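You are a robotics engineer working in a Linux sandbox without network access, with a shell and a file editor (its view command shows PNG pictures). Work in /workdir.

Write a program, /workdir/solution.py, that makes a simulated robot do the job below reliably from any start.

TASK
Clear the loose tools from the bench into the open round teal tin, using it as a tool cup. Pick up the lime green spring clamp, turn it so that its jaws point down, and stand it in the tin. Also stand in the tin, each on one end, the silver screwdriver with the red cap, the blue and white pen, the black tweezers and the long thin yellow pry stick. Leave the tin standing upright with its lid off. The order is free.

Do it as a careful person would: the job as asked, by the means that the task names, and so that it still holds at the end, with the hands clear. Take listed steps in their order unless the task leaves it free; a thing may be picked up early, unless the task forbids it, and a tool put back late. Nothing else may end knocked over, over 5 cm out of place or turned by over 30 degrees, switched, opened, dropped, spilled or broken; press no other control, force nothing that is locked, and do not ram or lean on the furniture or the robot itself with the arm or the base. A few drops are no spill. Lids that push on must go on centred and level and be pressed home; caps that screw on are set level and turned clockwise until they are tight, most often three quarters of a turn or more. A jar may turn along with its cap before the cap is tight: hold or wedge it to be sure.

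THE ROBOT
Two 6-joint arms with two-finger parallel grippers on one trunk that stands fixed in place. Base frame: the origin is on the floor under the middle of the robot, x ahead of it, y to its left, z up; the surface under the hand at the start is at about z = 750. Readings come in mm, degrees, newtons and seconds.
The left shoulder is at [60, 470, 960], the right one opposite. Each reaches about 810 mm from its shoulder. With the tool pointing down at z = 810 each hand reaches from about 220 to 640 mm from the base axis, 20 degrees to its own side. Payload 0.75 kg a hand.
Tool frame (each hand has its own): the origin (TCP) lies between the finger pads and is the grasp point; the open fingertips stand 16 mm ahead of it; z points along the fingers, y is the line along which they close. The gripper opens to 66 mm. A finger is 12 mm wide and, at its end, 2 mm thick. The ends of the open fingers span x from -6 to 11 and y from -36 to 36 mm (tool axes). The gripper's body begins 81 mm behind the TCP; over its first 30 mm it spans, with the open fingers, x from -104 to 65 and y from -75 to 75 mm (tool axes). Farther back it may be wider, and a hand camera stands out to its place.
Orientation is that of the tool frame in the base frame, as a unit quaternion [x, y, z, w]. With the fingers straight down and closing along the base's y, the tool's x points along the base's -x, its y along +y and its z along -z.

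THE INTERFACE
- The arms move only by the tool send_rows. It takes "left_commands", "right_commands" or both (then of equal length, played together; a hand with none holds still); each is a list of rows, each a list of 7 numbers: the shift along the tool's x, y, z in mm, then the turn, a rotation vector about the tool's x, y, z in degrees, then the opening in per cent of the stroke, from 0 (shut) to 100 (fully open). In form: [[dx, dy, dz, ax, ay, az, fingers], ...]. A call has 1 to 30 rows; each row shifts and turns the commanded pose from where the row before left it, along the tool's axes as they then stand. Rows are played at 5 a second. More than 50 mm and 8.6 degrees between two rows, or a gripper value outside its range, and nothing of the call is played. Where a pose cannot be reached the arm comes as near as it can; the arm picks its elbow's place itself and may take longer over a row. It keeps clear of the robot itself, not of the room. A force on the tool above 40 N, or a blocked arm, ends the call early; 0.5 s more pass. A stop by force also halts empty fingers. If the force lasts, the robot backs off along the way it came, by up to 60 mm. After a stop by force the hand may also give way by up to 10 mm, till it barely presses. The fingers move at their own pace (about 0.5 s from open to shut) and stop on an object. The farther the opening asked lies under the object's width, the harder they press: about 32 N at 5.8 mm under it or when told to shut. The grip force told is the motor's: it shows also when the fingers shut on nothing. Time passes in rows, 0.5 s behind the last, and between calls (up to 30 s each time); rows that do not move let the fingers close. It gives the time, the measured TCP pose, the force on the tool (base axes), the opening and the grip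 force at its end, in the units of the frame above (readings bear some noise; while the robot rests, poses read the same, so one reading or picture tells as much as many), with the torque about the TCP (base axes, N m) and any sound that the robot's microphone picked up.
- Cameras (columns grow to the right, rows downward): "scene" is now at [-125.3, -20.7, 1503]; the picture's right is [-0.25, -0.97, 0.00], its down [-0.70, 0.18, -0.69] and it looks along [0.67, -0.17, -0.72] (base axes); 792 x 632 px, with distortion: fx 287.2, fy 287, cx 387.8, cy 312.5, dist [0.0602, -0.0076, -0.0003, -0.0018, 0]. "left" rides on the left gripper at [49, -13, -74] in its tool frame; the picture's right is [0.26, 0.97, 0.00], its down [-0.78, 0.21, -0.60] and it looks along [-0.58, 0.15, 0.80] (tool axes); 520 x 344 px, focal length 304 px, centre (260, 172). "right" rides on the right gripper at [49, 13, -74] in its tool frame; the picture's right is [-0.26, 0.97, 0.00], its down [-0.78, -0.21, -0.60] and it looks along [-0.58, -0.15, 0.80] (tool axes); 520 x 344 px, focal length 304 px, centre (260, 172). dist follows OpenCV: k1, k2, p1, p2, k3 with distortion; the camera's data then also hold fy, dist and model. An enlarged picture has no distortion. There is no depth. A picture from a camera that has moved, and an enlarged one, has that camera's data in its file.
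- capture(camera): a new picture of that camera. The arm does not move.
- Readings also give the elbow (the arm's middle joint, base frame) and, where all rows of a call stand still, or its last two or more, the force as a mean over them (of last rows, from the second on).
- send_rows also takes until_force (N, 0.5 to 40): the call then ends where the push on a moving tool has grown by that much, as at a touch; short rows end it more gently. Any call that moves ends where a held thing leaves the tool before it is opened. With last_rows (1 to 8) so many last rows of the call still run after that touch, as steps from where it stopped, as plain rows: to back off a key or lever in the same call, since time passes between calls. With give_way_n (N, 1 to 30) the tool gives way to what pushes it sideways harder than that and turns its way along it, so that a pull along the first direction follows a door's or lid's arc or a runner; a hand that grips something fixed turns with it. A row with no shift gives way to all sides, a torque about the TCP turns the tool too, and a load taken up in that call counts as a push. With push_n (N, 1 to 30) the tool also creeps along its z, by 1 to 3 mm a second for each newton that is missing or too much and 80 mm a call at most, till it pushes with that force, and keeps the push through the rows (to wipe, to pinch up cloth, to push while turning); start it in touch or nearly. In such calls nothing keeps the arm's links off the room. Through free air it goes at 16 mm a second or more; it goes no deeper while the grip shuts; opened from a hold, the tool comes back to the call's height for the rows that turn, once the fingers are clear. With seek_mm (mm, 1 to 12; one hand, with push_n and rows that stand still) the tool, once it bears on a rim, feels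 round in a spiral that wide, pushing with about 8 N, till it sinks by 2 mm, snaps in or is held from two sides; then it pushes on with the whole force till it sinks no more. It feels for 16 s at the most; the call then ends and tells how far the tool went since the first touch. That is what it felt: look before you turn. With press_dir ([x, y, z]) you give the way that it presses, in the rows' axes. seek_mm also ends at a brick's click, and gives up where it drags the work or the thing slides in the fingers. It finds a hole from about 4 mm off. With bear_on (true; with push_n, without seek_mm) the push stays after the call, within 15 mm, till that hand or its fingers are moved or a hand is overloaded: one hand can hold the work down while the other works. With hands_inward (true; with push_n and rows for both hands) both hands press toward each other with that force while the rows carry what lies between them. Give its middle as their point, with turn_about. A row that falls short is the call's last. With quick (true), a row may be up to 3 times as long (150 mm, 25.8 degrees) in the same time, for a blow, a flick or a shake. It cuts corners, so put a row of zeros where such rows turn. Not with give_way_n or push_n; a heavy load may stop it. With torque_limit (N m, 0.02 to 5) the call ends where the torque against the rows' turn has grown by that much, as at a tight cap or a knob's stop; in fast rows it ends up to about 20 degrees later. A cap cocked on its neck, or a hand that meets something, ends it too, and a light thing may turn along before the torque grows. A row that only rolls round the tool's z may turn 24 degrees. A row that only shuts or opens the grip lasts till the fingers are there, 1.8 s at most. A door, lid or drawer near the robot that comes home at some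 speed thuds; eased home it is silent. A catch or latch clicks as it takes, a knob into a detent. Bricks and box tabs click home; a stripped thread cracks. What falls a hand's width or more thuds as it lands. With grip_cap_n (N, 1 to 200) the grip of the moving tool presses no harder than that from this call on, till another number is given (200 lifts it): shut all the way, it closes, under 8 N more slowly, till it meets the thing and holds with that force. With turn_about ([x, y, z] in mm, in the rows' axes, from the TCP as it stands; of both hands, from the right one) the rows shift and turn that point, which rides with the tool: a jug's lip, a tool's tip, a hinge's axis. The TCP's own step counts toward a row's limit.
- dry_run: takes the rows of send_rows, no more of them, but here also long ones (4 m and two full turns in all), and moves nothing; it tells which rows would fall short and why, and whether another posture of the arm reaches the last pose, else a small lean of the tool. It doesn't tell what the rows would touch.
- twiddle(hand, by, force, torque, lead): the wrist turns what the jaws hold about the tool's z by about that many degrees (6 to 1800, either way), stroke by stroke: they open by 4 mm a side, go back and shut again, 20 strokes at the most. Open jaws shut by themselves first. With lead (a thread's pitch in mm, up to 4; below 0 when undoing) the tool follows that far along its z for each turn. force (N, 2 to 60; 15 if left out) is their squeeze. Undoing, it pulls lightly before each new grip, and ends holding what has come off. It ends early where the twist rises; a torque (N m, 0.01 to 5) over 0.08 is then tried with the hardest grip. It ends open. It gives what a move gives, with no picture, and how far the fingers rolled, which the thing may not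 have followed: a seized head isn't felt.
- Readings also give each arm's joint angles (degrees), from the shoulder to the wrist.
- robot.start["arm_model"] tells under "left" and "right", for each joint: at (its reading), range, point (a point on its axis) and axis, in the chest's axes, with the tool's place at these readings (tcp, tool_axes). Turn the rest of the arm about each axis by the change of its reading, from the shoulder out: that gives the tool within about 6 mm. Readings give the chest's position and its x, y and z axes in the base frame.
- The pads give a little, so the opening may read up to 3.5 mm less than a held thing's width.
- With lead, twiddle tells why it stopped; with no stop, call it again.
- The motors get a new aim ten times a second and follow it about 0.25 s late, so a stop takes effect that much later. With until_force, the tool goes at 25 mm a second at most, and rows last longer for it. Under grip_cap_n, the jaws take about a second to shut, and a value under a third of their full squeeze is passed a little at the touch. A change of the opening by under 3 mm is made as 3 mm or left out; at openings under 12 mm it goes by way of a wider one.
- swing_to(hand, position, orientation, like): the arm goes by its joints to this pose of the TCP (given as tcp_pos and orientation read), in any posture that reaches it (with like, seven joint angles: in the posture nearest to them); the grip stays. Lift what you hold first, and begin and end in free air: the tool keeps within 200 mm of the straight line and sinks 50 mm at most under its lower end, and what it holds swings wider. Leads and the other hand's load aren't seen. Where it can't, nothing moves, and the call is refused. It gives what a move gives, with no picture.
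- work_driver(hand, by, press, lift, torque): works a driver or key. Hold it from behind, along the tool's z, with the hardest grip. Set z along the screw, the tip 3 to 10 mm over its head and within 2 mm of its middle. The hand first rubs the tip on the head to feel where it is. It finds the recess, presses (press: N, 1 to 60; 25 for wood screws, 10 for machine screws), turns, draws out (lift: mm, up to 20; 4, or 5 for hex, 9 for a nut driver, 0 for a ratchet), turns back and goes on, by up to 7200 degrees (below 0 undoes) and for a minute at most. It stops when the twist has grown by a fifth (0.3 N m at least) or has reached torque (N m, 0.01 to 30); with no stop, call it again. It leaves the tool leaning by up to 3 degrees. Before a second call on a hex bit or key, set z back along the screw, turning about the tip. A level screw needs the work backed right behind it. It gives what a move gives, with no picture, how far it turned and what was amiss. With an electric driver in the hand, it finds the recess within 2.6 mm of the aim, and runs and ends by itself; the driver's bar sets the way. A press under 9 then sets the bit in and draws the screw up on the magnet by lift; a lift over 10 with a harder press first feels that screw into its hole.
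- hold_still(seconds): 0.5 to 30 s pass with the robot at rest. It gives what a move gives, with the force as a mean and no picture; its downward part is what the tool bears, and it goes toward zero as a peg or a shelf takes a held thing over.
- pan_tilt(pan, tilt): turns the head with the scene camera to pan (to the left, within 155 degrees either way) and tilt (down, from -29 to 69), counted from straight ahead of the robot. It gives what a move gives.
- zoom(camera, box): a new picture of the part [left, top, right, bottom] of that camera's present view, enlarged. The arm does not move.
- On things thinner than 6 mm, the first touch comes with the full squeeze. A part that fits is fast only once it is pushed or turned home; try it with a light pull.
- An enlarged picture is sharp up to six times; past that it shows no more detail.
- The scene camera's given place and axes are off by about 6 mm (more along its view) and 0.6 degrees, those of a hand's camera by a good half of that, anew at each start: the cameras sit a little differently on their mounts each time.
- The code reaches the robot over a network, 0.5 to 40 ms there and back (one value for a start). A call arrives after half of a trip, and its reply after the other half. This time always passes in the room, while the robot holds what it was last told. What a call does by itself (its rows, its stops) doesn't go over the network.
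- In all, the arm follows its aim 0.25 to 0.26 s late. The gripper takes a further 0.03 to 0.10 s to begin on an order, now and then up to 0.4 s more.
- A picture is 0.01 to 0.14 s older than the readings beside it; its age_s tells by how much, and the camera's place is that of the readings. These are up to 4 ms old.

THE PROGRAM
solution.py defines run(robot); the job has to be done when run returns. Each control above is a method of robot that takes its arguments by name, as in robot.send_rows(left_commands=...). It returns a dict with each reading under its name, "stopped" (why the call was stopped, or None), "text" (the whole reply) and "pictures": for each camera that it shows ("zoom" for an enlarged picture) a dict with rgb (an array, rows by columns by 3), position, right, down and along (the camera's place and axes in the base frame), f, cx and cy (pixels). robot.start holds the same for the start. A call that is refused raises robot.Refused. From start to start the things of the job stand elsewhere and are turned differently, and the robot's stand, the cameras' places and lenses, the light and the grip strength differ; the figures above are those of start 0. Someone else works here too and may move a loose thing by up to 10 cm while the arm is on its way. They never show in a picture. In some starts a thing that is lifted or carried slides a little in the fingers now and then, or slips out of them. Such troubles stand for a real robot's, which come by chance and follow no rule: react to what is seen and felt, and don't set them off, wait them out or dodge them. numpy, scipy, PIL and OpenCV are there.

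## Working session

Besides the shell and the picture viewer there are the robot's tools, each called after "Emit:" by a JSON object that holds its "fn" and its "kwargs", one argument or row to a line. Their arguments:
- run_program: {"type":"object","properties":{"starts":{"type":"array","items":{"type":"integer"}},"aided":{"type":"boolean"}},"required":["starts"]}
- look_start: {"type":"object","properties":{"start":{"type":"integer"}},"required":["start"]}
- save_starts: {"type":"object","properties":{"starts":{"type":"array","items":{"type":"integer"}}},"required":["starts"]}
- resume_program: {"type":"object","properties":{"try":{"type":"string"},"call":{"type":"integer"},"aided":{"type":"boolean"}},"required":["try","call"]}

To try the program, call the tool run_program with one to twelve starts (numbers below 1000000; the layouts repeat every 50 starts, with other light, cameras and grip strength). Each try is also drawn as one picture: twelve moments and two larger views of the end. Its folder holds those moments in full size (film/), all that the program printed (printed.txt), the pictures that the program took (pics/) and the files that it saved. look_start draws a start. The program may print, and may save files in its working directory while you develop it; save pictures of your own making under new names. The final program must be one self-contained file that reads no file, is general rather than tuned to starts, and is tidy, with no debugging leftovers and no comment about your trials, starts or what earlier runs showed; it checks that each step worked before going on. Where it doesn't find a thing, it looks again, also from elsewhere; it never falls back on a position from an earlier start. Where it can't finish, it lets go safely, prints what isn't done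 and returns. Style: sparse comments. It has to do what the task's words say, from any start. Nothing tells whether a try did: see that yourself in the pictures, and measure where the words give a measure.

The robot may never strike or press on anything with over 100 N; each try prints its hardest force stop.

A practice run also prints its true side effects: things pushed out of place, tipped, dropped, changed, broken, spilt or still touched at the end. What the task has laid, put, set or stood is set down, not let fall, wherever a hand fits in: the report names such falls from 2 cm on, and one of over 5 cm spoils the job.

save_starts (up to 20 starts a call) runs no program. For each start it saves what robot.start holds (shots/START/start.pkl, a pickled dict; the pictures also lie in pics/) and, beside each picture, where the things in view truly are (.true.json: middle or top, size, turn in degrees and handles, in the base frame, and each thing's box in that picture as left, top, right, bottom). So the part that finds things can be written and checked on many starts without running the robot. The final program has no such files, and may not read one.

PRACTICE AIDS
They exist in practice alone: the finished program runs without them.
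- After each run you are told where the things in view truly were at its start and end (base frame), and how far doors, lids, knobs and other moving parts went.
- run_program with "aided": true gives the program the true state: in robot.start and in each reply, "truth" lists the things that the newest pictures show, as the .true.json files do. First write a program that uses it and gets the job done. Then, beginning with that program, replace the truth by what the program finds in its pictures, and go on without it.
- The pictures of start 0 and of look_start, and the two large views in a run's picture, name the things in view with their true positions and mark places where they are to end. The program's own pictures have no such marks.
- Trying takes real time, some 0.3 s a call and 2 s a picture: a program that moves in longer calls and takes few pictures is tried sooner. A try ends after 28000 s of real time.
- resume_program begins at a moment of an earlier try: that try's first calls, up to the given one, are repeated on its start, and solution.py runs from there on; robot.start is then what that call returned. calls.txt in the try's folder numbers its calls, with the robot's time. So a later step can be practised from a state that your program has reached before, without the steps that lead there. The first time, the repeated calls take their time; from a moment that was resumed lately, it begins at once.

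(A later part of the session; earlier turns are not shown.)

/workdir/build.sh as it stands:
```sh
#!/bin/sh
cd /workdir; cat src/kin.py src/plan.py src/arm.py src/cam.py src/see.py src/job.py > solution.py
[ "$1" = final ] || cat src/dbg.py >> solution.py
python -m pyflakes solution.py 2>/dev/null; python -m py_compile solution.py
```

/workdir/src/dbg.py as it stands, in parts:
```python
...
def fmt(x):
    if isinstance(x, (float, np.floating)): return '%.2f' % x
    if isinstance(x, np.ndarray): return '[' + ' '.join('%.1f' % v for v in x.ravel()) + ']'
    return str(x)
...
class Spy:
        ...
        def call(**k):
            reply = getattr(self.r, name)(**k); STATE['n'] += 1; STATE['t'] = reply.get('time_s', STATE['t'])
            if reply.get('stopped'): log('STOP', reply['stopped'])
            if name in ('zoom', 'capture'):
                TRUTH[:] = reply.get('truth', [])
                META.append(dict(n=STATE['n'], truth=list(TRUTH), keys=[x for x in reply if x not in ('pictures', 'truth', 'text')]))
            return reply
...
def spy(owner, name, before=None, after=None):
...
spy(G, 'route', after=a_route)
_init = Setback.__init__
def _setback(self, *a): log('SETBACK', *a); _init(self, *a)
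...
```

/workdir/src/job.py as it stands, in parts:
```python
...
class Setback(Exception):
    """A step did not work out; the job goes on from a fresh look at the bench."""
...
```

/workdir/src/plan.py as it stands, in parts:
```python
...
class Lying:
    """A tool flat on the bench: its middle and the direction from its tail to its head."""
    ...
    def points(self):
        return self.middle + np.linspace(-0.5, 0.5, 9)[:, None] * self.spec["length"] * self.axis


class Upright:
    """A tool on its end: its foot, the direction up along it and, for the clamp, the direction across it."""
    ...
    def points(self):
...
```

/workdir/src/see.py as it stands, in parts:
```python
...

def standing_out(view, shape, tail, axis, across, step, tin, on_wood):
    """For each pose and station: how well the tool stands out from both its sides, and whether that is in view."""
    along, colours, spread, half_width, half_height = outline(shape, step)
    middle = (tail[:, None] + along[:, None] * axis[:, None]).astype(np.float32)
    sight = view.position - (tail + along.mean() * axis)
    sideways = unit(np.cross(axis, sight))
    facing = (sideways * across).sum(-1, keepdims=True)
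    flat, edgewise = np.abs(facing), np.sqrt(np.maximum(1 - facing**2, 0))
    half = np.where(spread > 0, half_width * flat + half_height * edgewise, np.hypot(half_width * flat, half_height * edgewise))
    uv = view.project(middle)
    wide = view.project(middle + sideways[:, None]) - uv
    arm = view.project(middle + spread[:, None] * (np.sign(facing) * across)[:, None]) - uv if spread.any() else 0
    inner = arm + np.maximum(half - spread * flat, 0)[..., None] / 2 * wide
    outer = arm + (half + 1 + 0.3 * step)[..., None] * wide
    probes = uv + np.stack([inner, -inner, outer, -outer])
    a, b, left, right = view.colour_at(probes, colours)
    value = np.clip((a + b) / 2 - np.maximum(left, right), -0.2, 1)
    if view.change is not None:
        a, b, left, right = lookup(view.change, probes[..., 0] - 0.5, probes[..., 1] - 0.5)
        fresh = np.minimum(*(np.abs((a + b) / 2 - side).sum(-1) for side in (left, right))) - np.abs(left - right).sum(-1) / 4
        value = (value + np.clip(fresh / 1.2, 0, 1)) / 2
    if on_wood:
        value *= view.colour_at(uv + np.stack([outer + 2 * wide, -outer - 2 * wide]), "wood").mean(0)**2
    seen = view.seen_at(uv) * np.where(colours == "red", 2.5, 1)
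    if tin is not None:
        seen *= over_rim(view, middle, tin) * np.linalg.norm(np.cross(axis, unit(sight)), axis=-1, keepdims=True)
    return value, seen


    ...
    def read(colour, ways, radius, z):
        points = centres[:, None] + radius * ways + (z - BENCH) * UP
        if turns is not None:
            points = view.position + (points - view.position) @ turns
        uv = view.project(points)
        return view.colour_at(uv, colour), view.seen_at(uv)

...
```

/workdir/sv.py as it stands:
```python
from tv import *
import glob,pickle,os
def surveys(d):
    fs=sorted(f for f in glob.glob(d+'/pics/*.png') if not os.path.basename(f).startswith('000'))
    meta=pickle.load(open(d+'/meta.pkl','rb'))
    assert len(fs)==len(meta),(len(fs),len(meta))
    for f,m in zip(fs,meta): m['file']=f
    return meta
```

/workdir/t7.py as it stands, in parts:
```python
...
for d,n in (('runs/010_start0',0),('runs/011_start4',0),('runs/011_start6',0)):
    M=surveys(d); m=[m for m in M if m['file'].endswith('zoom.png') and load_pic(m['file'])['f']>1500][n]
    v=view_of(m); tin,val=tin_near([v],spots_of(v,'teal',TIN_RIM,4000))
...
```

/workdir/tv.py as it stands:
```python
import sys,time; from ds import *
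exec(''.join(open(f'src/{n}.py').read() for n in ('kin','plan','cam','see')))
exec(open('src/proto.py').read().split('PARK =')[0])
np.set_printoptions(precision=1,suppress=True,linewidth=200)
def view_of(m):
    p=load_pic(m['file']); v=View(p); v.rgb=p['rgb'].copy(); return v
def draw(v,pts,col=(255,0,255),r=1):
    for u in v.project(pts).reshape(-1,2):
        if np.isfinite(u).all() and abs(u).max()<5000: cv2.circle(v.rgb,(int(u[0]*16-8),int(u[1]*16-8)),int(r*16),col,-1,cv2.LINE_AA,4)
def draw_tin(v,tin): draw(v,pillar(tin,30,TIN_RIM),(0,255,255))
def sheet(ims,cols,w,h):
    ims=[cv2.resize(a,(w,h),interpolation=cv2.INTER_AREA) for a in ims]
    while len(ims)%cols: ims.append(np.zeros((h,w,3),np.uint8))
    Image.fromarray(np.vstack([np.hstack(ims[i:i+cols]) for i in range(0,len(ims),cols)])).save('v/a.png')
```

Emit:
{"fn": "run_program", "kwargs": {
  "starts": [7,8,9,10,11,12,13,14],
  "aided": true
}}

```text
start 7: the program ran to its end; ended at 478 s after 404 calls; force stops 0; side effects: none; picture: runs/012_start7/film.png
truly, at the start (base frame, mm): lime spring clamp middle [525.0, -204.0, 755.0], turned -127.0 degrees; teal tin top [575.0, 180.0, 754.0], turned -75.0 degrees; red capped screwdriver middle [419.0, 81.0, 755.0], turned 141.0 degrees; blue pen middle [482.0, -84.0, 755.0], turned -57.0 degrees; black tweezers middle [368.0, 215.0, 754.0], turned -113.0 degrees; yellow pry stick middle [444.0, 320.0, 752.0], turned 102.0 degrees; black tweezers leg middle [364.0, 217.0, 754.0], turned to -0.0 degrees (shut 0.0, open 4.0); red capped screwdriver swivel middle [368.0, 122.0, 755.0], turned to -0.0 degrees (shut 0.0, open 360.0); teal tin middle [575.0, 180.0, 781.0], turned -75.0 degrees; teal tin lid middle [550.0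, 330.0, 755.0], turned -90.0 degrees; heating plate switch middle [663.0, 260.0, 782.0], turned to -9.0 degrees (shut -9.0, open 9.0); curing button middle [670.0, -490.0, 813.0], slid to -0.0 (shut 0.0, open 2.0); heat dial middle [653.0, 114.0, 779.0], turned to 0.0 degrees (shut 0.0, open 180.0); shielded earpiece speaker middle [647.0, 330.0, 754.0], turned -88.0 degrees; yellow microfibre cloth middle [698.0, -612.0, 751.0], its own corners [[616.0, -533.0, 751.0], [619.0, -690.0, 751.0], [776.0, -689.0, 751.0], [773.0, -532.0, 751.0]], 100% lying open
truly, at the end (base frame, mm): lime spring clamp middle [591.0, 170.0, 792.0], turned -80.0 degrees; teal tin top [579.0, 178.0, 754.0], turned -78.0 degrees; red capped screwdriver middle [592.0, 185.0, 803.0], turned -10.0 degrees; blue pen middle [591.0, 197.0, 815.0], turned -177.0 degrees; black tweezers middle [589.0, 177.0, 802.0], turned 168.0 degrees; yellow pry stick middle [581.0, 170.0, 809.0], turned -22.0 degrees; squeezed glue tube middle [498.0, 594.0, 757.0], turned -90.0 degrees; teal tin lid middle [550.0, 330.0, 755.0], turned -90.0 degrees; pink pick middle [592.0, 620.0, 761.0], turned -28.0 degrees; right white box middle [592.0, 632.0, 778.0], turned -93.0 degrees; blue test board middle [623.0, 494.0, 757.0], turned -44.0 degrees; white film scrap middle [521.0, 740.0, 763.0], turned -60.0 degrees; curing button middle [670.0, -490.0, 813.0], slid to -0.0 (shut 0.0, open 2.0); removed phone display middle [624.0, 669.0, 807.0], turned -128.0 degrees; large foam tray middle [521.0, 749.0, 761.0], turned -95.0 degrees; white tablet frame middle [511.0, 753.0, 753.0], turned -96.0 degrees
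truly, parts that move: black tweezers leg turns from 0 (shut) to 4 (open) degrees: -0 at the start, -0 to 3.9 on the way, -0 at the end; red capped screwdriver swivel turns from 0 (shut) to 360 (open) degrees: -0 at the start, -0 to 3.7 on the way, 3.1 at the end; heating plate switch turns from -9 (shut) to 9 (open) degrees: -9 at the start, -9 to -9 on the way, -9 at the end; curing button slides from 0 (shut) to 2 (open) mm: -0 at the start, -0 to -0 on the way, -0 at the end; heat dial turns from 0 (shut) to 180 (open) degrees: 0 at the start, 0 to 0 on the way, 0 at the end; clamp arm turns from 0 (shut) to 28 (open) degrees: -0 at the start, -0 to 28 on the way, -0 at the end; cleaner start button slides from 0 (shut) to 2 (open) mm: -0 at the start, -0 to -0 on the way, -0 at the end; test button slides from 0 (shut) to 2 (open) mm: -0 at the start, -0 to -0 on the way, -0 at the end
The screwdriver was stood in the tin, but could not be seen there afterwards.

start 8: the program ran to its end; ended at 530 s after 459 calls; force stops 0; side effects: none; picture: runs/012_start8/film.png
truly, at the start (base frame, mm): lime spring clamp middle [601.0, -154.0, 755.0], turned 42.0 degrees; teal tin top [606.0, 44.0, 754.0], turned -72.0 degrees; red capped screwdriver middle [437.0, 130.0, 755.0], turned -96.0 degrees; blue pen middle [578.0, -67.0, 755.0], turned 150.0 degrees; black tweezers middle [611.0, 179.0, 754.0], turned -170.0 degrees; yellow pry stick middle [446.0, 300.0, 752.0], turned -67.0 degrees; red capped screwdriver swivel middle [431.0, 66.0, 755.0], turned to -0.0 degrees (shut 0.0, open 360.0); teal tin middle [606.0, 44.0, 781.0], turned -72.0 degrees; black tweezers leg middle [611.0, 183.0, 754.0], turned to -0.0 degrees (shut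 0.0, open 4.0); teal tin lid middle [600.0, 330.0, 755.0], turned -90.0 degrees
truly, at the end (base frame, mm): lime spring clamp middle [629.0, 45.0, 792.0], turned 26.0 degrees; teal tin top [612.0, 47.0, 754.0], turned -67.0 degrees; red capped screwdriver middle [597.0, 55.0, 804.0], turned 105.0 degrees; blue pen middle [623.0, 41.0, 812.0], turned 122.0 degrees; black tweezers middle [613.0, 64.0, 801.0], turned 39.0 degrees; yellow pry stick middle [603.0, 60.0, 802.0], turned 104.0 degrees; small glue cap middle [475.0, 629.0, 751.0], turned -90.0 degrees; squeezed glue tube middle [548.0, 594.0, 757.0], turned -90.0 degrees; teal tin lid middle [600.0, 330.0, 755.0], turned -90.0 degrees; pink pick middle [642.0, 620.0, 761.0], turned -28.0 degrees; right white box middle [642.0, 631.0, 778.0], turned -93.0 degrees; blue test board middle [673.0, 494.0, 757.0], turned -45.0 degrees; large foam tray middle [571.0, 748.0, 761.0], turned -95.0 degrees
truly, parts that move: red capped screwdriver swivel turns from 0 (shut) to 360 (open) degrees: -0 at the start, -72 to 6.6 on the way, -72 at the end; black tweezers leg turns from 0 (shut) to 4 (open) degrees: -0 at the start, -0 to 3.9 on the way, -0 at the end; clamp arm turns from 0 (shut) to 28 (open) degrees: -0 at the start, -0 to 28 on the way, -0 at the end; test button slides from 0 (shut) to 2 (open) mm: -0 at the start, -0 to -0 on the way, -0 at the end; cleaner start button slides from 0 (shut) to 2 (open) mm: -0 at the start, -0 to -0 on the way, -0 at the end; heat dial turns from 0 (shut) to 180 (open) degrees: 0 at the start, 0 to 0 on the way, 0 at the end; heating plate switch turns from -9 (shut) to 9 (open) degrees: -9 at the start, -9 to -9 on the way, -9 at the end
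The stick was stood in the tin, but could not be seen there afterwards.

start 9: the program ran to its end; ended at 1066 s after 872 calls; force stops 0; side effects: none; picture: runs/012_start9/film.png
truly, at the start (base frame, mm): lime spring clamp middle [549.0, -87.0, 755.0], turned -151.0 degrees; teal tin top [608.0, 66.0, 754.0], turned 86.0 degrees; red capped screwdriver middle [478.0, 95.0, 755.0], turned 28.0 degrees; blue pen middle [571.0, -178.0, 755.0], turned -168.0 degrees; black tweezers middle [642.0, 279.0, 754.0], turned -179.0 degrees; yellow pry stick middle [525.0, 341.0, 752.0], turned 84.0 degrees; red capped screwdriver swivel middle [535.0, 125.0, 755.0], turned to -0.0 degrees (shut 0.0, open 360.0); clamp arm middle [541.0, -73.0, 755.0], turned to -0.0 degrees (shut 0.0, open 28.0); teal tin middle [608.0, 66.0, 781.0], turned 86.0 degrees; teal tin lid middle [600.0, 330.0, 755.0], turned -90.0 degrees; black tweezers leg middle [642.0, 283.0, 754.0], turned to -0.0 degrees (shut 0.0, open 4.0); glue brush middle [670.0, -112.0, 754.0], turned -90.0 degrees; heat dial middle [703.0, 114.0, 779.0], turned to 0.0 degrees (shut 0.0, open 180.0); heating plate switch middle [713.0, 260.0, 782.0], turned to -9.0 degrees (shut -9.0, open 9.0); test button middle [695.0, -25.0, 773.0], slid to -0.0 (shut 0.0, open 2.0); shielded earpiece speaker middle [697.0, 330.0, 754.0], turned -88.0 degrees
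truly, at the end (base frame, mm): lime spring clamp middle [628.0, 70.0, 790.0], turned 41.0 degrees; teal tin top [613.0, 66.0, 754.0], turned 85.0 degrees; red capped screwdriver middle [490.0, 71.0, 755.0], turned 51.0 degrees; blue pen middle [450.0, -72.0, 755.0], turned -86.0 degrees; black tweezers middle [619.0, 72.0, 805.0], turned 177.0 degrees; yellow pry stick middle [604.0, 82.0, 804.0], turned 80.0 degrees; small glue cap middle [475.0, 629.0, 751.0], turned -90.0 degrees; squeezed glue tube middle [548.0, 594.0, 757.0], turned -90.0 degrees; teal tin lid middle [600.0, 330.0, 755.0], turned -90.0 degrees; pink pick middle [642.0, 620.0, 761.0], turned -28.0 degrees; right white box middle [642.0, 632.0, 778.0], turned -93.0 degrees; large foam tray middle [571.0, 749.0, 761.0], turned -95.0 degrees; blue test board middle [673.0, 494.0, 757.0], turned -44.0 degrees; white tablet frame middle [561.0, 753.0, 753.0], turned -96.0 degrees
truly, parts that move: red capped screwdriver swivel turns from 0 (shut) to 360 (open) degrees: -0 at the start, -0.7 to 179.9 on the way, 134.9 at the end; clamp arm turns from 0 (shut) to 28 (open) degrees: -0 at the start, -0 to 22.7 on the way, -0 at the end; black tweezers leg turns from 0 (shut) to 4 (open) degrees: -0 at the start, -0 to 3.9 on the way, -0 at the end; heat dial turns from 0 (shut) to 180 (open) degrees: 0 at the start, 0 to 0 on the way, 0 at the end; heating plate switch turns from -9 (shut) to 9 (open) degrees: -9 at the start, -9 to -9 on the way, -9 at the end; test button slides from 0 (shut) to 2 (open) mm: -0 at the start, -0 to -0 on the way, -0 at the end; cleaner start button slides from 0 (shut) to 2 (open) mm: -0 at the start, -0 to -0 on the way, -0 at the end; curing button slides from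 0 (shut) to 2 (open) mm: -0 at the start, -0 to -0 on the way, -0 at the end
clamp: it is not in the fingers
screwdriver: it is not in the fingers
screwdriver: it is not in the fingers
screwdriver: it is not in the fingers
pen: it is not in the fingers
pen: it is not in the fingers
pen: it is not in the fingers
screwdriver: it is not in the fingers
screwdriver: it is not in the fingers
screwdriver: it is not in the fingers
pen: it is not in the fingers
pen: it is not in the fingers
pen: it is not in the fingers
Not done: the screwdriver is not in the tin.
Not done: the pen is not in the tin.

start 10: the program ran to its end; ended at 539 s after 467 calls; force stops 0; side effects: none; picture: runs/012_start10/film.png
truly, at the start (base frame, mm): lime spring clamp middle [501.0, -20.0, 755.0], turned 178.0 degrees; teal tin top [460.0, 63.0, 754.0], turned 91.0 degrees; red capped screwdriver middle [447.0, 140.0, 755.0], turned -23.0 degrees; blue pen middle [465.0, -143.0, 755.0], turned 3.0 degrees; black tweezers middle [458.0, 325.0, 754.0], turned 46.0 degrees; yellow pry stick middle [371.0, 130.0, 752.0], turned -81.0 degrees; teal tin middle [460.0, 63.0, 781.0], turned 91.0 degrees; clamp arm middle [501.0, -4.0, 755.0], turned to -0.0 degrees (shut 0.0, open 28.0); black tweezers leg middle [461.0, 321.0, 754.0], turned to -0.0 degrees (shut 0.0, open 4.0); teal tin lid middle [550.0, 330.0, 755.0], turned -90.0 degrees; glue brush middle [620.0, -112.0, 754.0], turned -90.0 degrees; test button middle [645.0, -25.0, 773.0], slid to -0.0 (shut 0.0, open 2.0); logic board middle [635.0, -210.0, 751.0], turned -86.0 degrees; heating plate switch middle [663.0, 260.0, 782.0], turned to -9.0 degrees (shut -9.0, open 9.0); speaker tester middle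 [675.0, 5.0, 763.0], turned -90.0 degrees; heat dial middle [653.0, 114.0, 779.0], turned to 0.0 degrees (shut 0.0, open 180.0)
truly, at the end (base frame, mm): lime spring clamp middle [454.0, 77.0, 792.0], turned 73.0 degrees; teal tin top [460.0, 63.0, 754.0], turned 90.0 degrees; red capped screwdriver middle [470.0, 50.0, 805.0], turned -4.0 degrees; blue pen middle [446.0, 46.0, 813.0], turned 91.0 degrees; black tweezers middle [470.0, 62.0, 798.0], turned -175.0 degrees; yellow pry stick middle [476.0, 58.0, 803.0], turned 7.0 degrees; squeezed glue tube middle [498.0, 594.0, 757.0], turned -90.0 degrees; teal tin lid middle [550.0, 330.0, 755.0], turned -90.0 degrees; pink pick middle [592.0, 620.0, 761.0], turned -28.0 degrees; right white box middle [592.0, 632.0, 778.0], turned -93.0 degrees; blue test board middle [623.0, 494.0, 757.0], turned -44.0 degrees; white film scrap middle [521.0, 740.0, 763.0], turned -60.0 degrees; curing button middle [670.0, -490.0, 813.0], slid to -0.0 (shut 0.0, open 2.0); large foam tray middle [521.0, 749.0, 761.0], turned -95.0 degrees; removed phone display middle [624.0, 669.0, 807.0], turned -128.0 degrees; white tablet frame middle [511.0, 753.0, 753.0], turned -96.0 degrees
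truly, parts that move: clamp arm turns from 0 (shut) to 28 (open) degrees: -0 at the start, -0 to 28 on the way, -0 at the end; black tweezers leg turns from 0 (shut) to 4 (open) degrees: -0 at the start, -0 to 3.9 on the way, -0 at the end; test button slides from 0 (shut) to 2 (open) mm: -0 at the start, -0 to -0 on the way, -0 at the end; heating plate switch turns from -9 (shut) to 9 (open) degrees: -9 at the start, -9 to -9 on the way, -9 at the end; heat dial turns from 0 (shut) to 180 (open) degrees: 0 at the start, 0 to 0 on the way, 0 at the end; curing button slides from 0 (shut) to 2 (open) mm: -0 at the start, -0 to -0 on the way, -0 at the end; red capped screwdriver swivel turns from 0 (shut) to 360 (open) degrees: -0 at the start, -2.3 to 15.6 on the way, 8.3 at the end
stick: it is not in the fingers

start 11: the program ran to its end; ended at 474 s after 404 calls; force stops 0; side effects: none; picture: runs/012_start11/film.png
truly, at the start (base frame, mm): lime spring clamp middle [468.0, -80.0, 755.0], turned -109.0 degrees; teal tin top [532.0, 126.0, 754.0], turned -163.0 degrees; red capped screwdriver middle [392.0, 159.0, 755.0], turned -51.0 degrees; blue pen middle [396.0, -62.0, 755.0], turned -117.0 degrees; black tweezers middle [525.0, 305.0, 754.0], turned -163.0 degrees; yellow pry stick middle [446.0, 404.0, 752.0], turned 106.0 degrees; clamp arm middle [453.0, -75.0, 755.0], turned to -0.0 degrees (shut 0.0, open 28.0); black tweezers leg middle [524.0, 309.0, 754.0], turned to -0.0 degrees (shut 0.0, open 4.0); red capped screwdriver swivel middle [433.0, 109.0, 755.0], turned to -0.0 degrees (shut 0.0, open 360.0); teal tin lid middle [550.0, 380.0, 755.0], turned -90.0 degrees; teal tin middle [532.0, 126.0, 781.0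], turned -163.0 degrees; heating plate switch middle [663.0, 310.0, 782.0], turned to -9.0 degrees (shut -9.0, open 9.0); shielded earpiece speaker middle [647.0, 380.0, 754.0], turned -88.0 degrees; glue brush middle [620.0, -62.0, 754.0], turned -90.0 degrees; heat dial middle [653.0, 164.0, 779.0], turned to 0.0 degrees (shut 0.0, open 180.0); clear mixed flex bag middle [673.0, 382.0, 754.0]
truly, at the end (base frame, mm): lime spring clamp middle [544.0, 120.0, 792.0], turned -52.0 degrees; teal tin top [532.0, 126.0, 754.0], turned -163.0 degrees; red capped screwdriver middle [522.0, 113.0, 814.0], turned -23.0 degrees; blue pen middle [546.0, 140.0, 810.0], turned -170.0 degrees; black tweezers middle [544.0, 131.0, 799.0], turned 16.0 degrees; yellow pry stick middle [542.0, 123.0, 806.0], turned 8.0 degrees; squeezed glue tube middle [498.0, 644.0, 757.0], turned -90.0 degrees; teal tin lid middle [550.0, 380.0, 755.0], turned -90.0 degrees; blue test board middle [623.0, 544.0, 757.0], turned -45.0 degrees; pink pick middle [592.0, 670.0, 761.0], turned -28.0 degrees; right white box middle [592.0, 681.0, 778.0], turned -93.0 degrees; curing button middle [670.0, -440.0, 813.0], slid to -0.0 (shut 0.0, open 2.0); shielded earpiece speaker middle [647.0, 380.0, 754.0], turned -88.0 degrees; removed phone display middle [624.0, 719.0, 807.0], turned -128.0 degrees; large foam tray middle [521.0, 798.0, 761.0], turned -95.0 degrees
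truly, parts that move: clamp arm turns from 0 (shut) to 28 (open) degrees: -0 at the start, -0 to 28 on the way, -0 at the end; black tweezers leg turns from 0 (shut) to 4 (open) degrees: -0 at the start, -0 to 3.9 on the way, -0 at the end; red capped screwdriver swivel turns from 0 (shut) to 360 (open) degrees: -0 at the start, -1.2 to 1.4 on the way, 0.7 at the end; heating plate switch turns from -9 (shut) to 9 (open) degrees: -9 at the start, -9 to -9 on the way, -9 at the end; heat dial turns from 0 (shut) to 180 (open) degrees: 0 at the start, 0 to 0 on the way, 0 at the end; test button slides from 0 (shut) to 2 (open) mm: -0 at the start, -0 to -0 on the way, -0 at the end; curing button slides from 0 (shut) to 2 (open) mm: -0 at the start, -0 to -0 on the way, -0 at the end; cleaner start button slides from 0 (shut) to 2 (open) mm: -0 at the start, -0 to -0 on the way, -0 at the end

start 12: the program ran to its end; ended at 491 s after 423 calls; force stops 0; side effects: none; picture: runs/012_start12/film.png
truly, at the start (base frame, mm): lime spring clamp middle [493.0, -3.0, 755.0], turned -1.0 degrees; teal tin top [507.0, 143.0, 754.0], turned -90.0 degrees; red capped screwdriver middle [348.0, 189.0, 755.0], turned -48.0 degrees; blue pen middle [387.0, -172.0, 755.0], turned 7.0 degrees; black tweezers middle [472.0, 193.0, 754.0], turned 0.0 degrees; yellow pry stick middle [374.0, 310.0, 752.0], turned 15.0 degrees; teal tin lid middle [500.0, 330.0, 755.0], turned -90.0 degrees; clamp arm middle [493.0, -20.0, 755.0], turned to -0.0 degrees (shut 0.0, open 28.0); shielded earpiece speaker middle [597.0, 330.0, 754.0], turned -88.0 degrees; heating plate switch middle [613.0, 260.0, 782.0], turned to -9.0 degrees (shut -9.0, open 9.0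); blue test board middle [573.0, 494.0, 757.0], turned -45.0 degrees; glue brush middle [570.0, -112.0, 754.0], turned -90.0 degrees; slim earpiece speaker middle [625.0, 331.0, 753.0], turned -91.0 degrees; clear mixed flex bag middle [623.0, 332.0, 754.0]; red capped screwdriver swivel middle [391.0, 141.0, 755.0], turned to -0.0 degrees (shut 0.0, open 360.0); test button middle [595.0, -25.0, 773.0], slid to -0.0 (shut 0.0, open 2.0)
truly, at the end (base frame, mm): lime spring clamp middle [520.0, 141.0, 791.0], turned -47.0 degrees; teal tin top [508.0, 145.0, 754.0], turned -91.0 degrees; red capped screwdriver middle [496.0, 131.0, 810.0], turned -52.0 degrees; blue pen middle [524.0, 158.0, 813.0], turned 175.0 degrees; black tweezers middle [518.0, 148.0, 799.0], turned 178.0 degrees; yellow pry stick middle [517.0, 150.0, 806.0], turned -4.0 degrees; squeezed glue tube middle [448.0, 594.0, 757.0], turned -90.0 degrees; teal tin lid middle [500.0, 330.0, 755.0], turned -90.0 degrees; pink pick middle [542.0, 620.0, 761.0], turned -28.0 degrees; right white box middle [542.0, 631.0, 778.0], turned -93.0 degrees; blue test board middle [573.0, 494.0, 757.0], turned -45.0 degrees; curing button middle [620.0, -490.0, 813.0], slid to -0.0 (shut 0.0, open 2.0); removed phone display middle [574.0, 669.0, 807.0], turned -128.0 degrees; white film scrap middle [472.0, 740.0, 763.0], turned -60.0 degrees; glue pot lid middle [588.0, -353.0, 766.0], turned -90.0 degrees; large foam tray middle [471.0, 748.0, 761.0], turned -95.0 degrees
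truly, parts that move: clamp arm turns from 0 (shut) to 28 (open) degrees: -0 at the start, -0 to 28 on the way, -0 at the end; heating plate switch turns from -9 (shut) to 9 (open) degrees: -9 at the start, -9 to -9 on the way, -9 at the end; red capped screwdriver swivel turns from 0 (shut) to 360 (open) degrees: -0 at the start, -21.9 to -0 on the way, -21.9 at the end; test button slides from 0 (shut) to 2 (open) mm: -0 at the start, -0 to -0 on the way, -0 at the end; curing button slides from 0 (shut) to 2 (open) mm: -0 at the start, -0 to -0 on the way, -0 at the end; heat dial turns from 0 (shut) to 180 (open) degrees: 0 at the start, 0 to 0 on the way, 0 at the end; black tweezers leg turns from 0 (shut) to 4 (open) degrees: -0 at the start, -0 to 3.9 on the way, -0 at the end; cleaner start button slides from 0 (shut) to 2 (open) mm: -0 at the start, -0 to -0 on the way, -0 at the end

start 13: the program ran to its end; ended at 534 s after 455 calls; force stops 0; side effects: none; picture: runs/012_start13/film.png
truly, at the start (base frame, mm): lime spring clamp middle [509.0, -126.0, 755.0], turned -11.0 degrees; teal tin top [413.0, 84.0, 754.0], turned 123.0 degrees; red capped screwdriver middle [330.0, 20.0, 755.0], turned 84.0 degrees; blue pen middle [402.0, -76.0, 755.0], turned 165.0 degrees; black tweezers middle [464.0, 169.0, 754.0], turned -163.0 degrees; yellow pry stick middle [343.0, 339.0, 752.0], turned -16.0 degrees; teal tin middle [413.0, 84.0, 781.0], turned 123.0 degrees; black tweezers leg middle [463.0, 173.0, 754.0], turned to -0.0 degrees (shut 0.0, open 4.0); red capped screwdriver swivel middle [337.0, 85.0, 755.0], turned to -0.0 degrees (shut 0.0, open 360.0); teal tin lid middle [500.0, 330.0, 755.0], turned -90.0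 degrees; heating plate switch middle [613.0, 260.0, 782.0], turned to -9.0 degrees (shut -9.0, open 9.0); heat dial middle [603.0, 114.0, 779.0], turned to 0.0 degrees (shut 0.0, open 180.0); clamp arm middle [506.0, -142.0, 755.0], turned to -0.0 degrees (shut 0.0, open 28.0); shielded earpiece speaker middle [597.0, 330.0, 754.0], turned -88.0 degrees; clear mixed flex bag middle [623.0, 332.0, 754.0]; slim earpiece speaker middle [625.0, 331.0, 753.0], turned -91.0 degrees
truly, at the end (base frame, mm): lime spring clamp middle [406.0, 95.0, 792.0], turned 89.0 degrees; teal tin top [413.0, 83.0, 754.0], turned 123.0 degrees; red capped screwdriver middle [427.0, 75.0, 803.0], turned 8.0 degrees; blue pen middle [407.0, 80.0, 820.0], turned -35.0 degrees; black tweezers middle [424.0, 83.0, 802.0], turned -170.0 degrees; yellow pry stick middle [426.0, 89.0, 802.0], turned 17.0 degrees; squeezed glue tube middle [448.0, 594.0, 757.0], turned -90.0 degrees; teal tin lid middle [500.0, 330.0, 755.0], turned -90.0 degrees; pink pick middle [542.0, 620.0, 761.0], turned -28.0 degrees; right white box middle [542.0, 632.0, 778.0], turned -93.0 degrees; blue test board middle [573.0, 494.0, 757.0], turned -44.0 degrees; curing button middle [620.0, -490.0, 813.0], slid to -0.0 (shut 0.0, open 2.0); removed phone display middle [574.0, 669.0, 807.0], turned -128.0 degrees; white film scrap middle [471.0, 740.0, 763.0], turned -60.0 degrees; large foam tray middle [471.0, 749.0, 761.0], turned -95.0 degrees; white film scrap middle [496.0, 739.0, 763.0], turned -62.0 degrees
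truly, parts that move: black tweezers leg turns from 0 (shut) to 4 (open) degrees: -0 at the start, -0 to 3.9 on the way, -0 at the end; red capped screwdriver swivel turns from 0 (shut) to 360 (open) degrees: -0 at the start, -0 to 21.3 on the way, 1.8 at the end; heating plate switch turns from -9 (shut) to 9 (open) degrees: -9 at the start, -9 to -9 on the way, -9 at the end; heat dial turns from 0 (shut) to 180 (open) degrees: 0 at the start, 0 to 0 on the way, 0 at the end; clamp arm turns from 0 (shut) to 28 (open) degrees: -0 at the start, -0 to 28 on the way, -0 at the end; curing button slides from 0 (shut) to 2 (open) mm: -0 at the start, -0 to -0 on the way, -0 at the end; test button slides from 0 (shut) to 2 (open) mm: -0 at the start, -0 to -0 on the way, -0 at the end; cleaner start button slides from 0 (shut) to 2 (open) mm: -0 at the start, -0 to -0 on the way, -0 at the end

start 14: the program ran to its end; ended at 590 s after 503 calls; force stops 0; side effects: none; picture: runs/012_start14/film.png
truly, at the start (base frame, mm): lime spring clamp middle [605.0, -40.0, 755.0], turned -69.0 degrees; teal tin top [546.0, 93.0, 754.0], turned 113.0 degrees; red capped screwdriver middle [476.0, 158.0, 755.0], turned 90.0 degrees; blue pen middle [497.0, -196.0, 755.0], turned -21.0 degrees; black tweezers middle [519.0, 265.0, 754.0], turned 11.0 degrees; yellow pry stick middle [489.0, 358.0, 752.0], turned -11.0 degrees; red capped screwdriver swivel middle [476.0, 223.0, 755.0], turned to -0.0 degrees (shut 0.0, open 360.0); black tweezers leg middle [519.0, 261.0, 754.0], turned to -0.0 degrees (shut 0.0, open 4.0); teal tin middle [546.0, 93.0, 781.0], turned 113.0 degrees; teal tin lid middle [600.0, 330.0, 755.0], turned -90.0 degrees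; heating plate switch middle [713.0, 260.0, 782.0], turned to -9.0 degrees (shut -9.0, open 9.0); heat dial middle [703.0, 114.0, 779.0], turned to 0.0 degrees (shut 0.0, open 180.0); shielded earpiece speaker middle [697.0, 330.0, 754.0], turned -88.0 degrees; clamp arm middle [590.0, -46.0, 755.0], turned to -0.0 degrees (shut 0.0, open 28.0); clear mixed flex bag middle [723.0, 332.0, 754.0]; curing button middle [720.0, -490.0, 813.0], slid to -0.0 (shut 0.0, open 2.0)
truly, at the end (base frame, mm): lime spring clamp middle [544.0, 79.0, 792.0], turned -74.0 degrees; teal tin top [548.0, 93.0, 754.0], turned 113.0 degrees; red capped screwdriver middle [555.0, 94.0, 806.0], turned -23.0 degrees; blue pen middle [537.0, 110.0, 811.0], turned -94.0 degrees; black tweezers middle [564.0, 95.0, 800.0], turned -37.0 degrees; yellow pry stick middle [563.0, 109.0, 808.0], turned 4.0 degrees; small glue cap middle [475.0, 629.0, 751.0], turned -90.0 degrees; squeezed glue tube middle [548.0, 594.0, 757.0], turned -90.0 degrees; teal tin lid middle [600.0, 330.0, 755.0], turned -90.0 degrees; pink pick middle [642.0, 620.0, 761.0], turned -28.0 degrees; right white box middle [642.0, 631.0, 778.0], turned -93.0 degrees
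truly, parts that move: red capped screwdriver swivel turns from 0 (shut) to 360 (open) degrees: -0 at the start, -0 to 7.4 on the way, 7.4 at the end; black tweezers leg turns from 0 (shut) to 4 (open) degrees: -0 at the start, -0 to 3.9 on the way, -0 at the end; heating plate switch turns from -9 (shut) to 9 (open) degrees: -9 at the start, -9 to -9 on the way, -9 at the end; heat dial turns from 0 (shut) to 180 (open) degrees: 0 at the start, 0 to 0 on the way, 0 at the end; clamp arm turns from 0 (shut) to 28 (open) degrees: -0 at the start, -0 to 28 on the way, -0 at the end; curing button slides from 0 (shut) to 2 (open) mm: -0 at the start, -0 to -0 on the way, -0 at the end; test button slides from 0 (shut) to 2 (open) mm: -0 at the start, -0 to -0 on the way, -0 at the end; cleaner start button slides from 0 (shut) to 2 (open) mm: -0 at the start, -0 to -0 on the way, -0 at the end
clamp: it is not in the fingers
clamp: it is not in the fingers
```

```bash
cd /workdir; python ev.py runs/012_start{7,8,9,10,11,12,13,14} | sed 's/it is not in the fingers/empty/g'; grep -h -B9 'SETBACK it is not' runs/012_start{9,10,14}/log.txt | grep -e PICK -e felt -e near -e SETB | cut -c1-110 | head -60
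```

```text
012_start7 relay claR claL z6 tweL <135:held 0.20> z5 <175:twe 0.00> stiL <204:twe 0.00> z-1 <245:twe 0.01> scrL <274:twe 0.02> <277:held 0.08> <277:held 0.12> <277:notin unseen> <281:twe 0.01> <284:held 0.11> <284:held 0.14> <291:held 0.21> z2 <324:scr 0.00> penL <356:scr 0.04> <359:held 0.14> z-0 <399:scr 0.04> t=477
012_start8 relay claR claL z4 tweL z2 stiL z3 scrL <275:held 0.21> z8 relay penR penL <409:notin 38> z4 <454:sti 0.02> t=530
012_start9 relay claR claL <<94:STOP (left hand): the held thing left the tool; the commanded>> <<94:empty>> relay claR claL z4 relay tweL tweL z1 <353:twe 0.06> stiL z-0 scrL <<465:empty>> relay scrL <<495:empty>> relay scrL <<525:empty>> relay penR penL <<591:empty>> penL <<620:empty>> penL <<650:empty>> relay scrL scrL <<723:empty>> relay scrL <<751:empty>> relay scrL <<780:empty>> penL <<809:empty>> penL <<839:empty>> penL <<868:STOP (left hand): the held thing left the tool; the commanded>> <<868:empty>> t=1066
012_start10 relay claR claR z6 tweL z1 stiL <189:tight left 137.60 7.64 7.64> <<209:empty>> <209:tight left 6.42 6.42 136.68> stiL <213:tight left 139.73 -1.68 -1.68> z3 relay scrL <300:tight left 3.48 3.48 36.90> scrL z-5 penR z0 t=539
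012_start11 relay claR claL z4 tweL z1 stiL z1 scrL z4 penL z2 t=474
012_start12 relay claR claL z5 tweL z8 stiL z6 scrL <273:held 0.16> z8 relay penR penL z8 t=491
012_start13 relay claR claR z8 relay tweL tweL z0 stiL z4 relay scrL scrL z6 penL z-1 t=534
012_start14 relay claR <<24:empty>> relay claR claL <<83:STOP (left hand): the held thing left the tool; the commanded>> <<83:empty>> relay claL claL z3 tweL z-1 stiL z2 scrL <359:held 0.16> z4 relay penR penL z2 t=589
 52   felt True [0.3 0.9 -12.3] force [-2.5 -3.0 7.6]
 74 PICK clamp left [1.0 66.0 22.3 -6.0 -12.0 1.1]
 76   near 0.68 [-1.7 -1.2] 0.30
 79   near 0.54 [0.4 1.0] -0.05
 87   felt True [0.7 0.3 -13.2] force [-14.9 23.1 8.7]
 94 SETBACK it is not in the fingers
444 PICK screwdriver left [1.0 107.0 12.0 12.0 0.0 3.1]
446   near 0.45 [-11.2 -8.3] -0.04
449   near 0.51 [0.4 1.3] 0.76
452   near 0.52 [1.6 0.6] -0.09
459   felt True [1.2 -0.6 -9.3] force [8.0 -5.0 9.0]
465 SETBACK it is not in the fingers
469 PICK screwdriver left [-1.0 89.6 0.0 0.0 0.0 0.6]
471   near 0.41 [-5.4 -3.2] -0.12
474   near 0.36 [1.3 1.2] -0.77
477   near 0.35 [-0.6 -0.4] -0.21
480   near 0.35 [0.1 0.3] 0.17
489   felt True [-0.4 0.5 -16.4] force [-21.7 19.8 9.0]
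495 SETBACK it is not in the fingers
499 PICK screwdriver left [1.0 64.0 -12.0 0.0 0.0 0.4]
501   near 0.56 [-13.3 -10.1] -0.65
504   near 0.77 [1.9 2.5] -0.14
507   near 0.75 [0.5 0.4] 0.17
510   near 0.76 [-0.4 -0.5] 0.00
519   felt True [1.3 -0.1 -13.8] force [7.9 -9.1 10.0]
525 SETBACK it is not in the fingers
560   felt True [0.0 0.4 -9.4] force [-12.6 -11.8 8.6]
567 PICK pen left [1.0 116.0 12.0 0.0 0.0 0.4]
569   near 0.36 [-3.7 -8.5] 0.33
572   near 0.39 [0.1 1.2] -0.16
575   near 0.39 [-0.5 0.7] 0.03
578   near 0.39 [0.0 -0.0] 0.00
585   felt True [0.3 0.4 -15.6] force [-16.2 21.3 7.8]
591 SETBACK it is not in the fingers
595 PICK pen left [1.0 116.0 12.0 0.0 0.0 0.9]
597   near 0.36 [-3.8 -9.0] 0.20
600   near 0.41 [0.1 1.1] -0.10
603   near 0.40 [-1.6 0.6] -1.17
606   near 0.39 [0.0 0.0] 0.00
614   felt True [-0.5 0.9 -13.7] force [-18.5 26.2 10.6]
620 SETBACK it is not in the fingers
624 PICK pen left [1.0 116.0 12.0 0.0 0.0 1.1]
626   near 0.34 [-5.3 -9.5] -1.41
629   near 0.41 [-0.4 1.2] -0.34
632   near 0.41 [-0.3 0.9] 0.07
635   near 0.41 [-0.1 0.3] 0.05
644   felt True [0.7 -0.8 -16.4] force [-14.9 18.4 7.5]
650 SETBACK it is not in the fingers
690   felt True [0.5 -0.2 -13.7] force [-16.9 20.7 7.5]
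697 PICK screwdriver left [1.0 107.0 12.0 0.0 0.0 2.4]
699   near 0.43 [-8.2 -10.2] 0.47
702   near 0.55 [0.3 2.7] 0.44
705   near 0.52 [-0.1 0.3] -0.22
708   near 0.52 [-0.2 -0.7] 0.05
717   felt True [1.3 -0.8 -14.7] force [7.5 -3.1 9.7]
723 SETBACK it is not in the fingers
727 PICK screwdriver left [1.0 64.0 -12.0 6.0 0.0 3.1]
729   near 0.57 [-11.4 -10.2] -0.69
732   near 0.75 [1.0 1.5] 0.48
735   near 0.76 [0.3 0.1] 0.04
```

```bash
cd /workdir && cat > show.py <<'E'
"""show.py run call... : pictures at these calls with the fits drawn"""
from sv import *
d=sys.argv[1]; M=surveys(d); ims=[]
for n in map(int,sys.argv[3:]):
    i=max(k for k,m in enumerate(M) if m['n']<=n); m=M[i]; v=view_of(m)
    v.rgb=(255*(v.rgb/255.)**0.7).astype(np.uint8)
    for f in m.get('fits',[])+(M[i+1].get('fits',[]) if m['file'].endswith('zoom.png') and i+1<len(M) else []):
        if f['tag']=='near' and not m['file'].endswith('zoom.png'):
            t=f['tool']; draw(v,Lying(t['name'],t['middle'],t['axis']).points(),r=1.5)
        if f['tag'] in('held','standing'):
            t=f['tool']; v.position,v.axes=f['cam'][0 if m['file'].endswith('zoom.png') else 1]
            draw(v,Upright(t['name'],t['end'],t['foot'],t['rise'],t['across']).points()[::2],r=1.2 if v.size[0]<600 else 2)
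    cv2.putText(v.rgb,str(m['n']),(5,25),0,0.8,(255,255,0),2); ims.append(v.rgb)
sheet(ims,int(sys.argv[2]),520,370)
E
python show.py runs/012_start9 3 569 578 606 635 480 510
```

```text
(no output)
```

View /workdir/v/a.png

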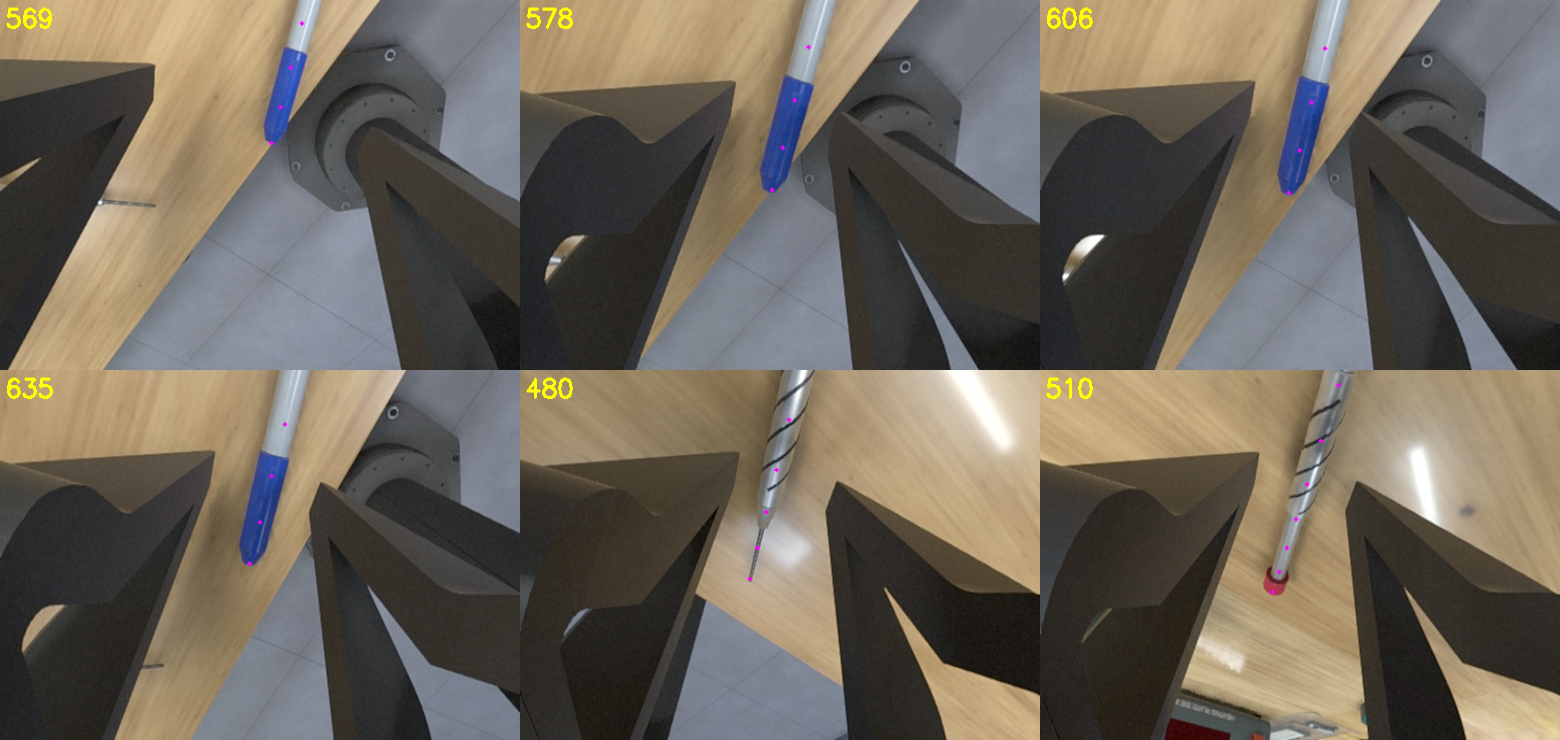

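```bash
cd /workdir && python - <<'E'
s=open('src/dbg.py').read()
s=s.replace("_init = Setback.__init__","""TRACE = open('trace.txt', 'w')
def a_read(r, arm, reply):
    if hasattr(arm, 'command'):
        import inspect
        who = [f.function for f in inspect.stack(0)[2:7] if f.function not in ('g', 'send', 'follow')]
        TRACE.write('%3d %s %-14s p %s cmd-p %s F %s w %.1f/%.0f g %.0f q %s\\n' % (STATE['n'], arm.hand[0], '<'.join(who[:2]), fmt(arm.p), fmt(STATE['cmd'] - arm.p), fmt(arm.force), arm.width, arm.opening, reply[arm.hand + '_finger_force'], np.round(arm.q).astype(int))); TRACE.flush()
spy(Arm, 'read', after=a_read)
spy(Arm, 'send', before=lambda arm, poses, *a, **k: STATE.update(cmd=poses[-1][0]))
_init = Setback.__init__""")
open('src/dbg.py','w').write(s)
E
./build.sh
```

```text
(no output)
```

Emit:
{"fn": "run_program", "kwargs": {
  "starts": [9],
  "aided": true
}}

```text
start 9: the program ran to its end; ended at 667 s after 555 calls; force stops 0; side effects: none; picture: runs/013_start9/film.png
truly, at the start (base frame, mm): lime spring clamp middle [549.0, -87.0, 755.0], turned -151.0 degrees; teal tin top [608.0, 66.0, 754.0], turned 86.0 degrees; red capped screwdriver middle [478.0, 95.0, 755.0], turned 28.0 degrees; blue pen middle [571.0, -178.0, 755.0], turned -168.0 degrees; black tweezers middle [642.0, 279.0, 754.0], turned -179.0 degrees; yellow pry stick middle [525.0, 341.0, 752.0], turned 84.0 degrees; red capped screwdriver swivel middle [535.0, 125.0, 755.0], turned to -0.0 degrees (shut 0.0, open 360.0); clamp arm middle [541.0, -73.0, 755.0], turned to -0.0 degrees (shut 0.0, open 28.0); teal tin middle [608.0, 66.0, 781.0], turned 86.0 degrees; teal tin lid middle [600.0, 330.0, 755.0], turned -90.0 degrees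; black tweezers leg middle [642.0, 283.0, 754.0], turned to -0.0 degrees (shut 0.0, open 4.0); glue brush middle [670.0, -112.0, 754.0], turned -90.0 degrees; heat dial middle [703.0, 114.0, 779.0], turned to 0.0 degrees (shut 0.0, open 180.0); heating plate switch middle [713.0, 260.0, 782.0], turned to -9.0 degrees (shut -9.0, open 9.0); test button middle [695.0, -25.0, 773.0], slid to -0.0 (shut 0.0, open 2.0); shielded earpiece speaker middle [697.0, 330.0, 754.0], turned -88.0 degrees
truly, at the end (base frame, mm): lime spring clamp middle [623.0, 58.0, 792.0], turned -59.0 degrees; teal tin top [609.0, 65.0, 754.0], turned 86.0 degrees; red capped screwdriver middle [598.0, 76.0, 803.0], turned 99.0 degrees; blue pen middle [625.0, 79.0, 813.0], turned 177.0 degrees; black tweezers middle [620.0, 70.0, 799.0], turned -177.0 degrees; yellow pry stick middle [624.0, 65.0, 802.0], turned 6.0 degrees; small glue cap middle [475.0, 629.0, 751.0], turned -90.0 degrees; squeezed glue tube middle [548.0, 594.0, 757.0], turned -90.0 degrees; teal tin lid middle [600.0, 330.0, 755.0], turned -90.0 degrees; pink pick middle [642.0, 620.0, 761.0], turned -28.0 degrees; right white box middle [642.0, 632.0, 778.0], turned -93.0 degrees; large foam tray middle [571.0, 749.0, 761.0], turned -95.0 degrees; white tablet frame middle [561.0, 753.0, 753.0], turned -96.0 degrees; blue test board middle [673.0, 494.0, 757.0], turned -44.0 degrees
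truly, parts that move: red capped screwdriver swivel turns from 0 (shut) to 360 (open) degrees: -0 at the start, -22 to 0.6 on the way, -22 at the end; clamp arm turns from 0 (shut) to 28 (open) degrees: -0 at the start, -0 to 28 on the way, -0 at the end; black tweezers leg turns from 0 (shut) to 4 (open) degrees: -0 at the start, -0 to 3.9 on the way, -0 at the end; heat dial turns from 0 (shut) to 180 (open) degrees: 0 at the start, 0 to 0 on the way, 0 at the end; heating plate switch turns from -9 (shut) to 9 (open) degrees: -9 at the start, -9 to -9 on the way, -9 at the end; test button slides from 0 (shut) to 2 (open) mm: -0 at the start, -0 to -0 on the way, -0 at the end; cleaner start button slides from 0 (shut) to 2 (open) mm: -0 at the start, -0 to -0 on the way, -0 at the end; curing button slides from 0 (shut) to 2 (open) mm: -0 at the start, -0 to -0 on the way, -0 at the end
```

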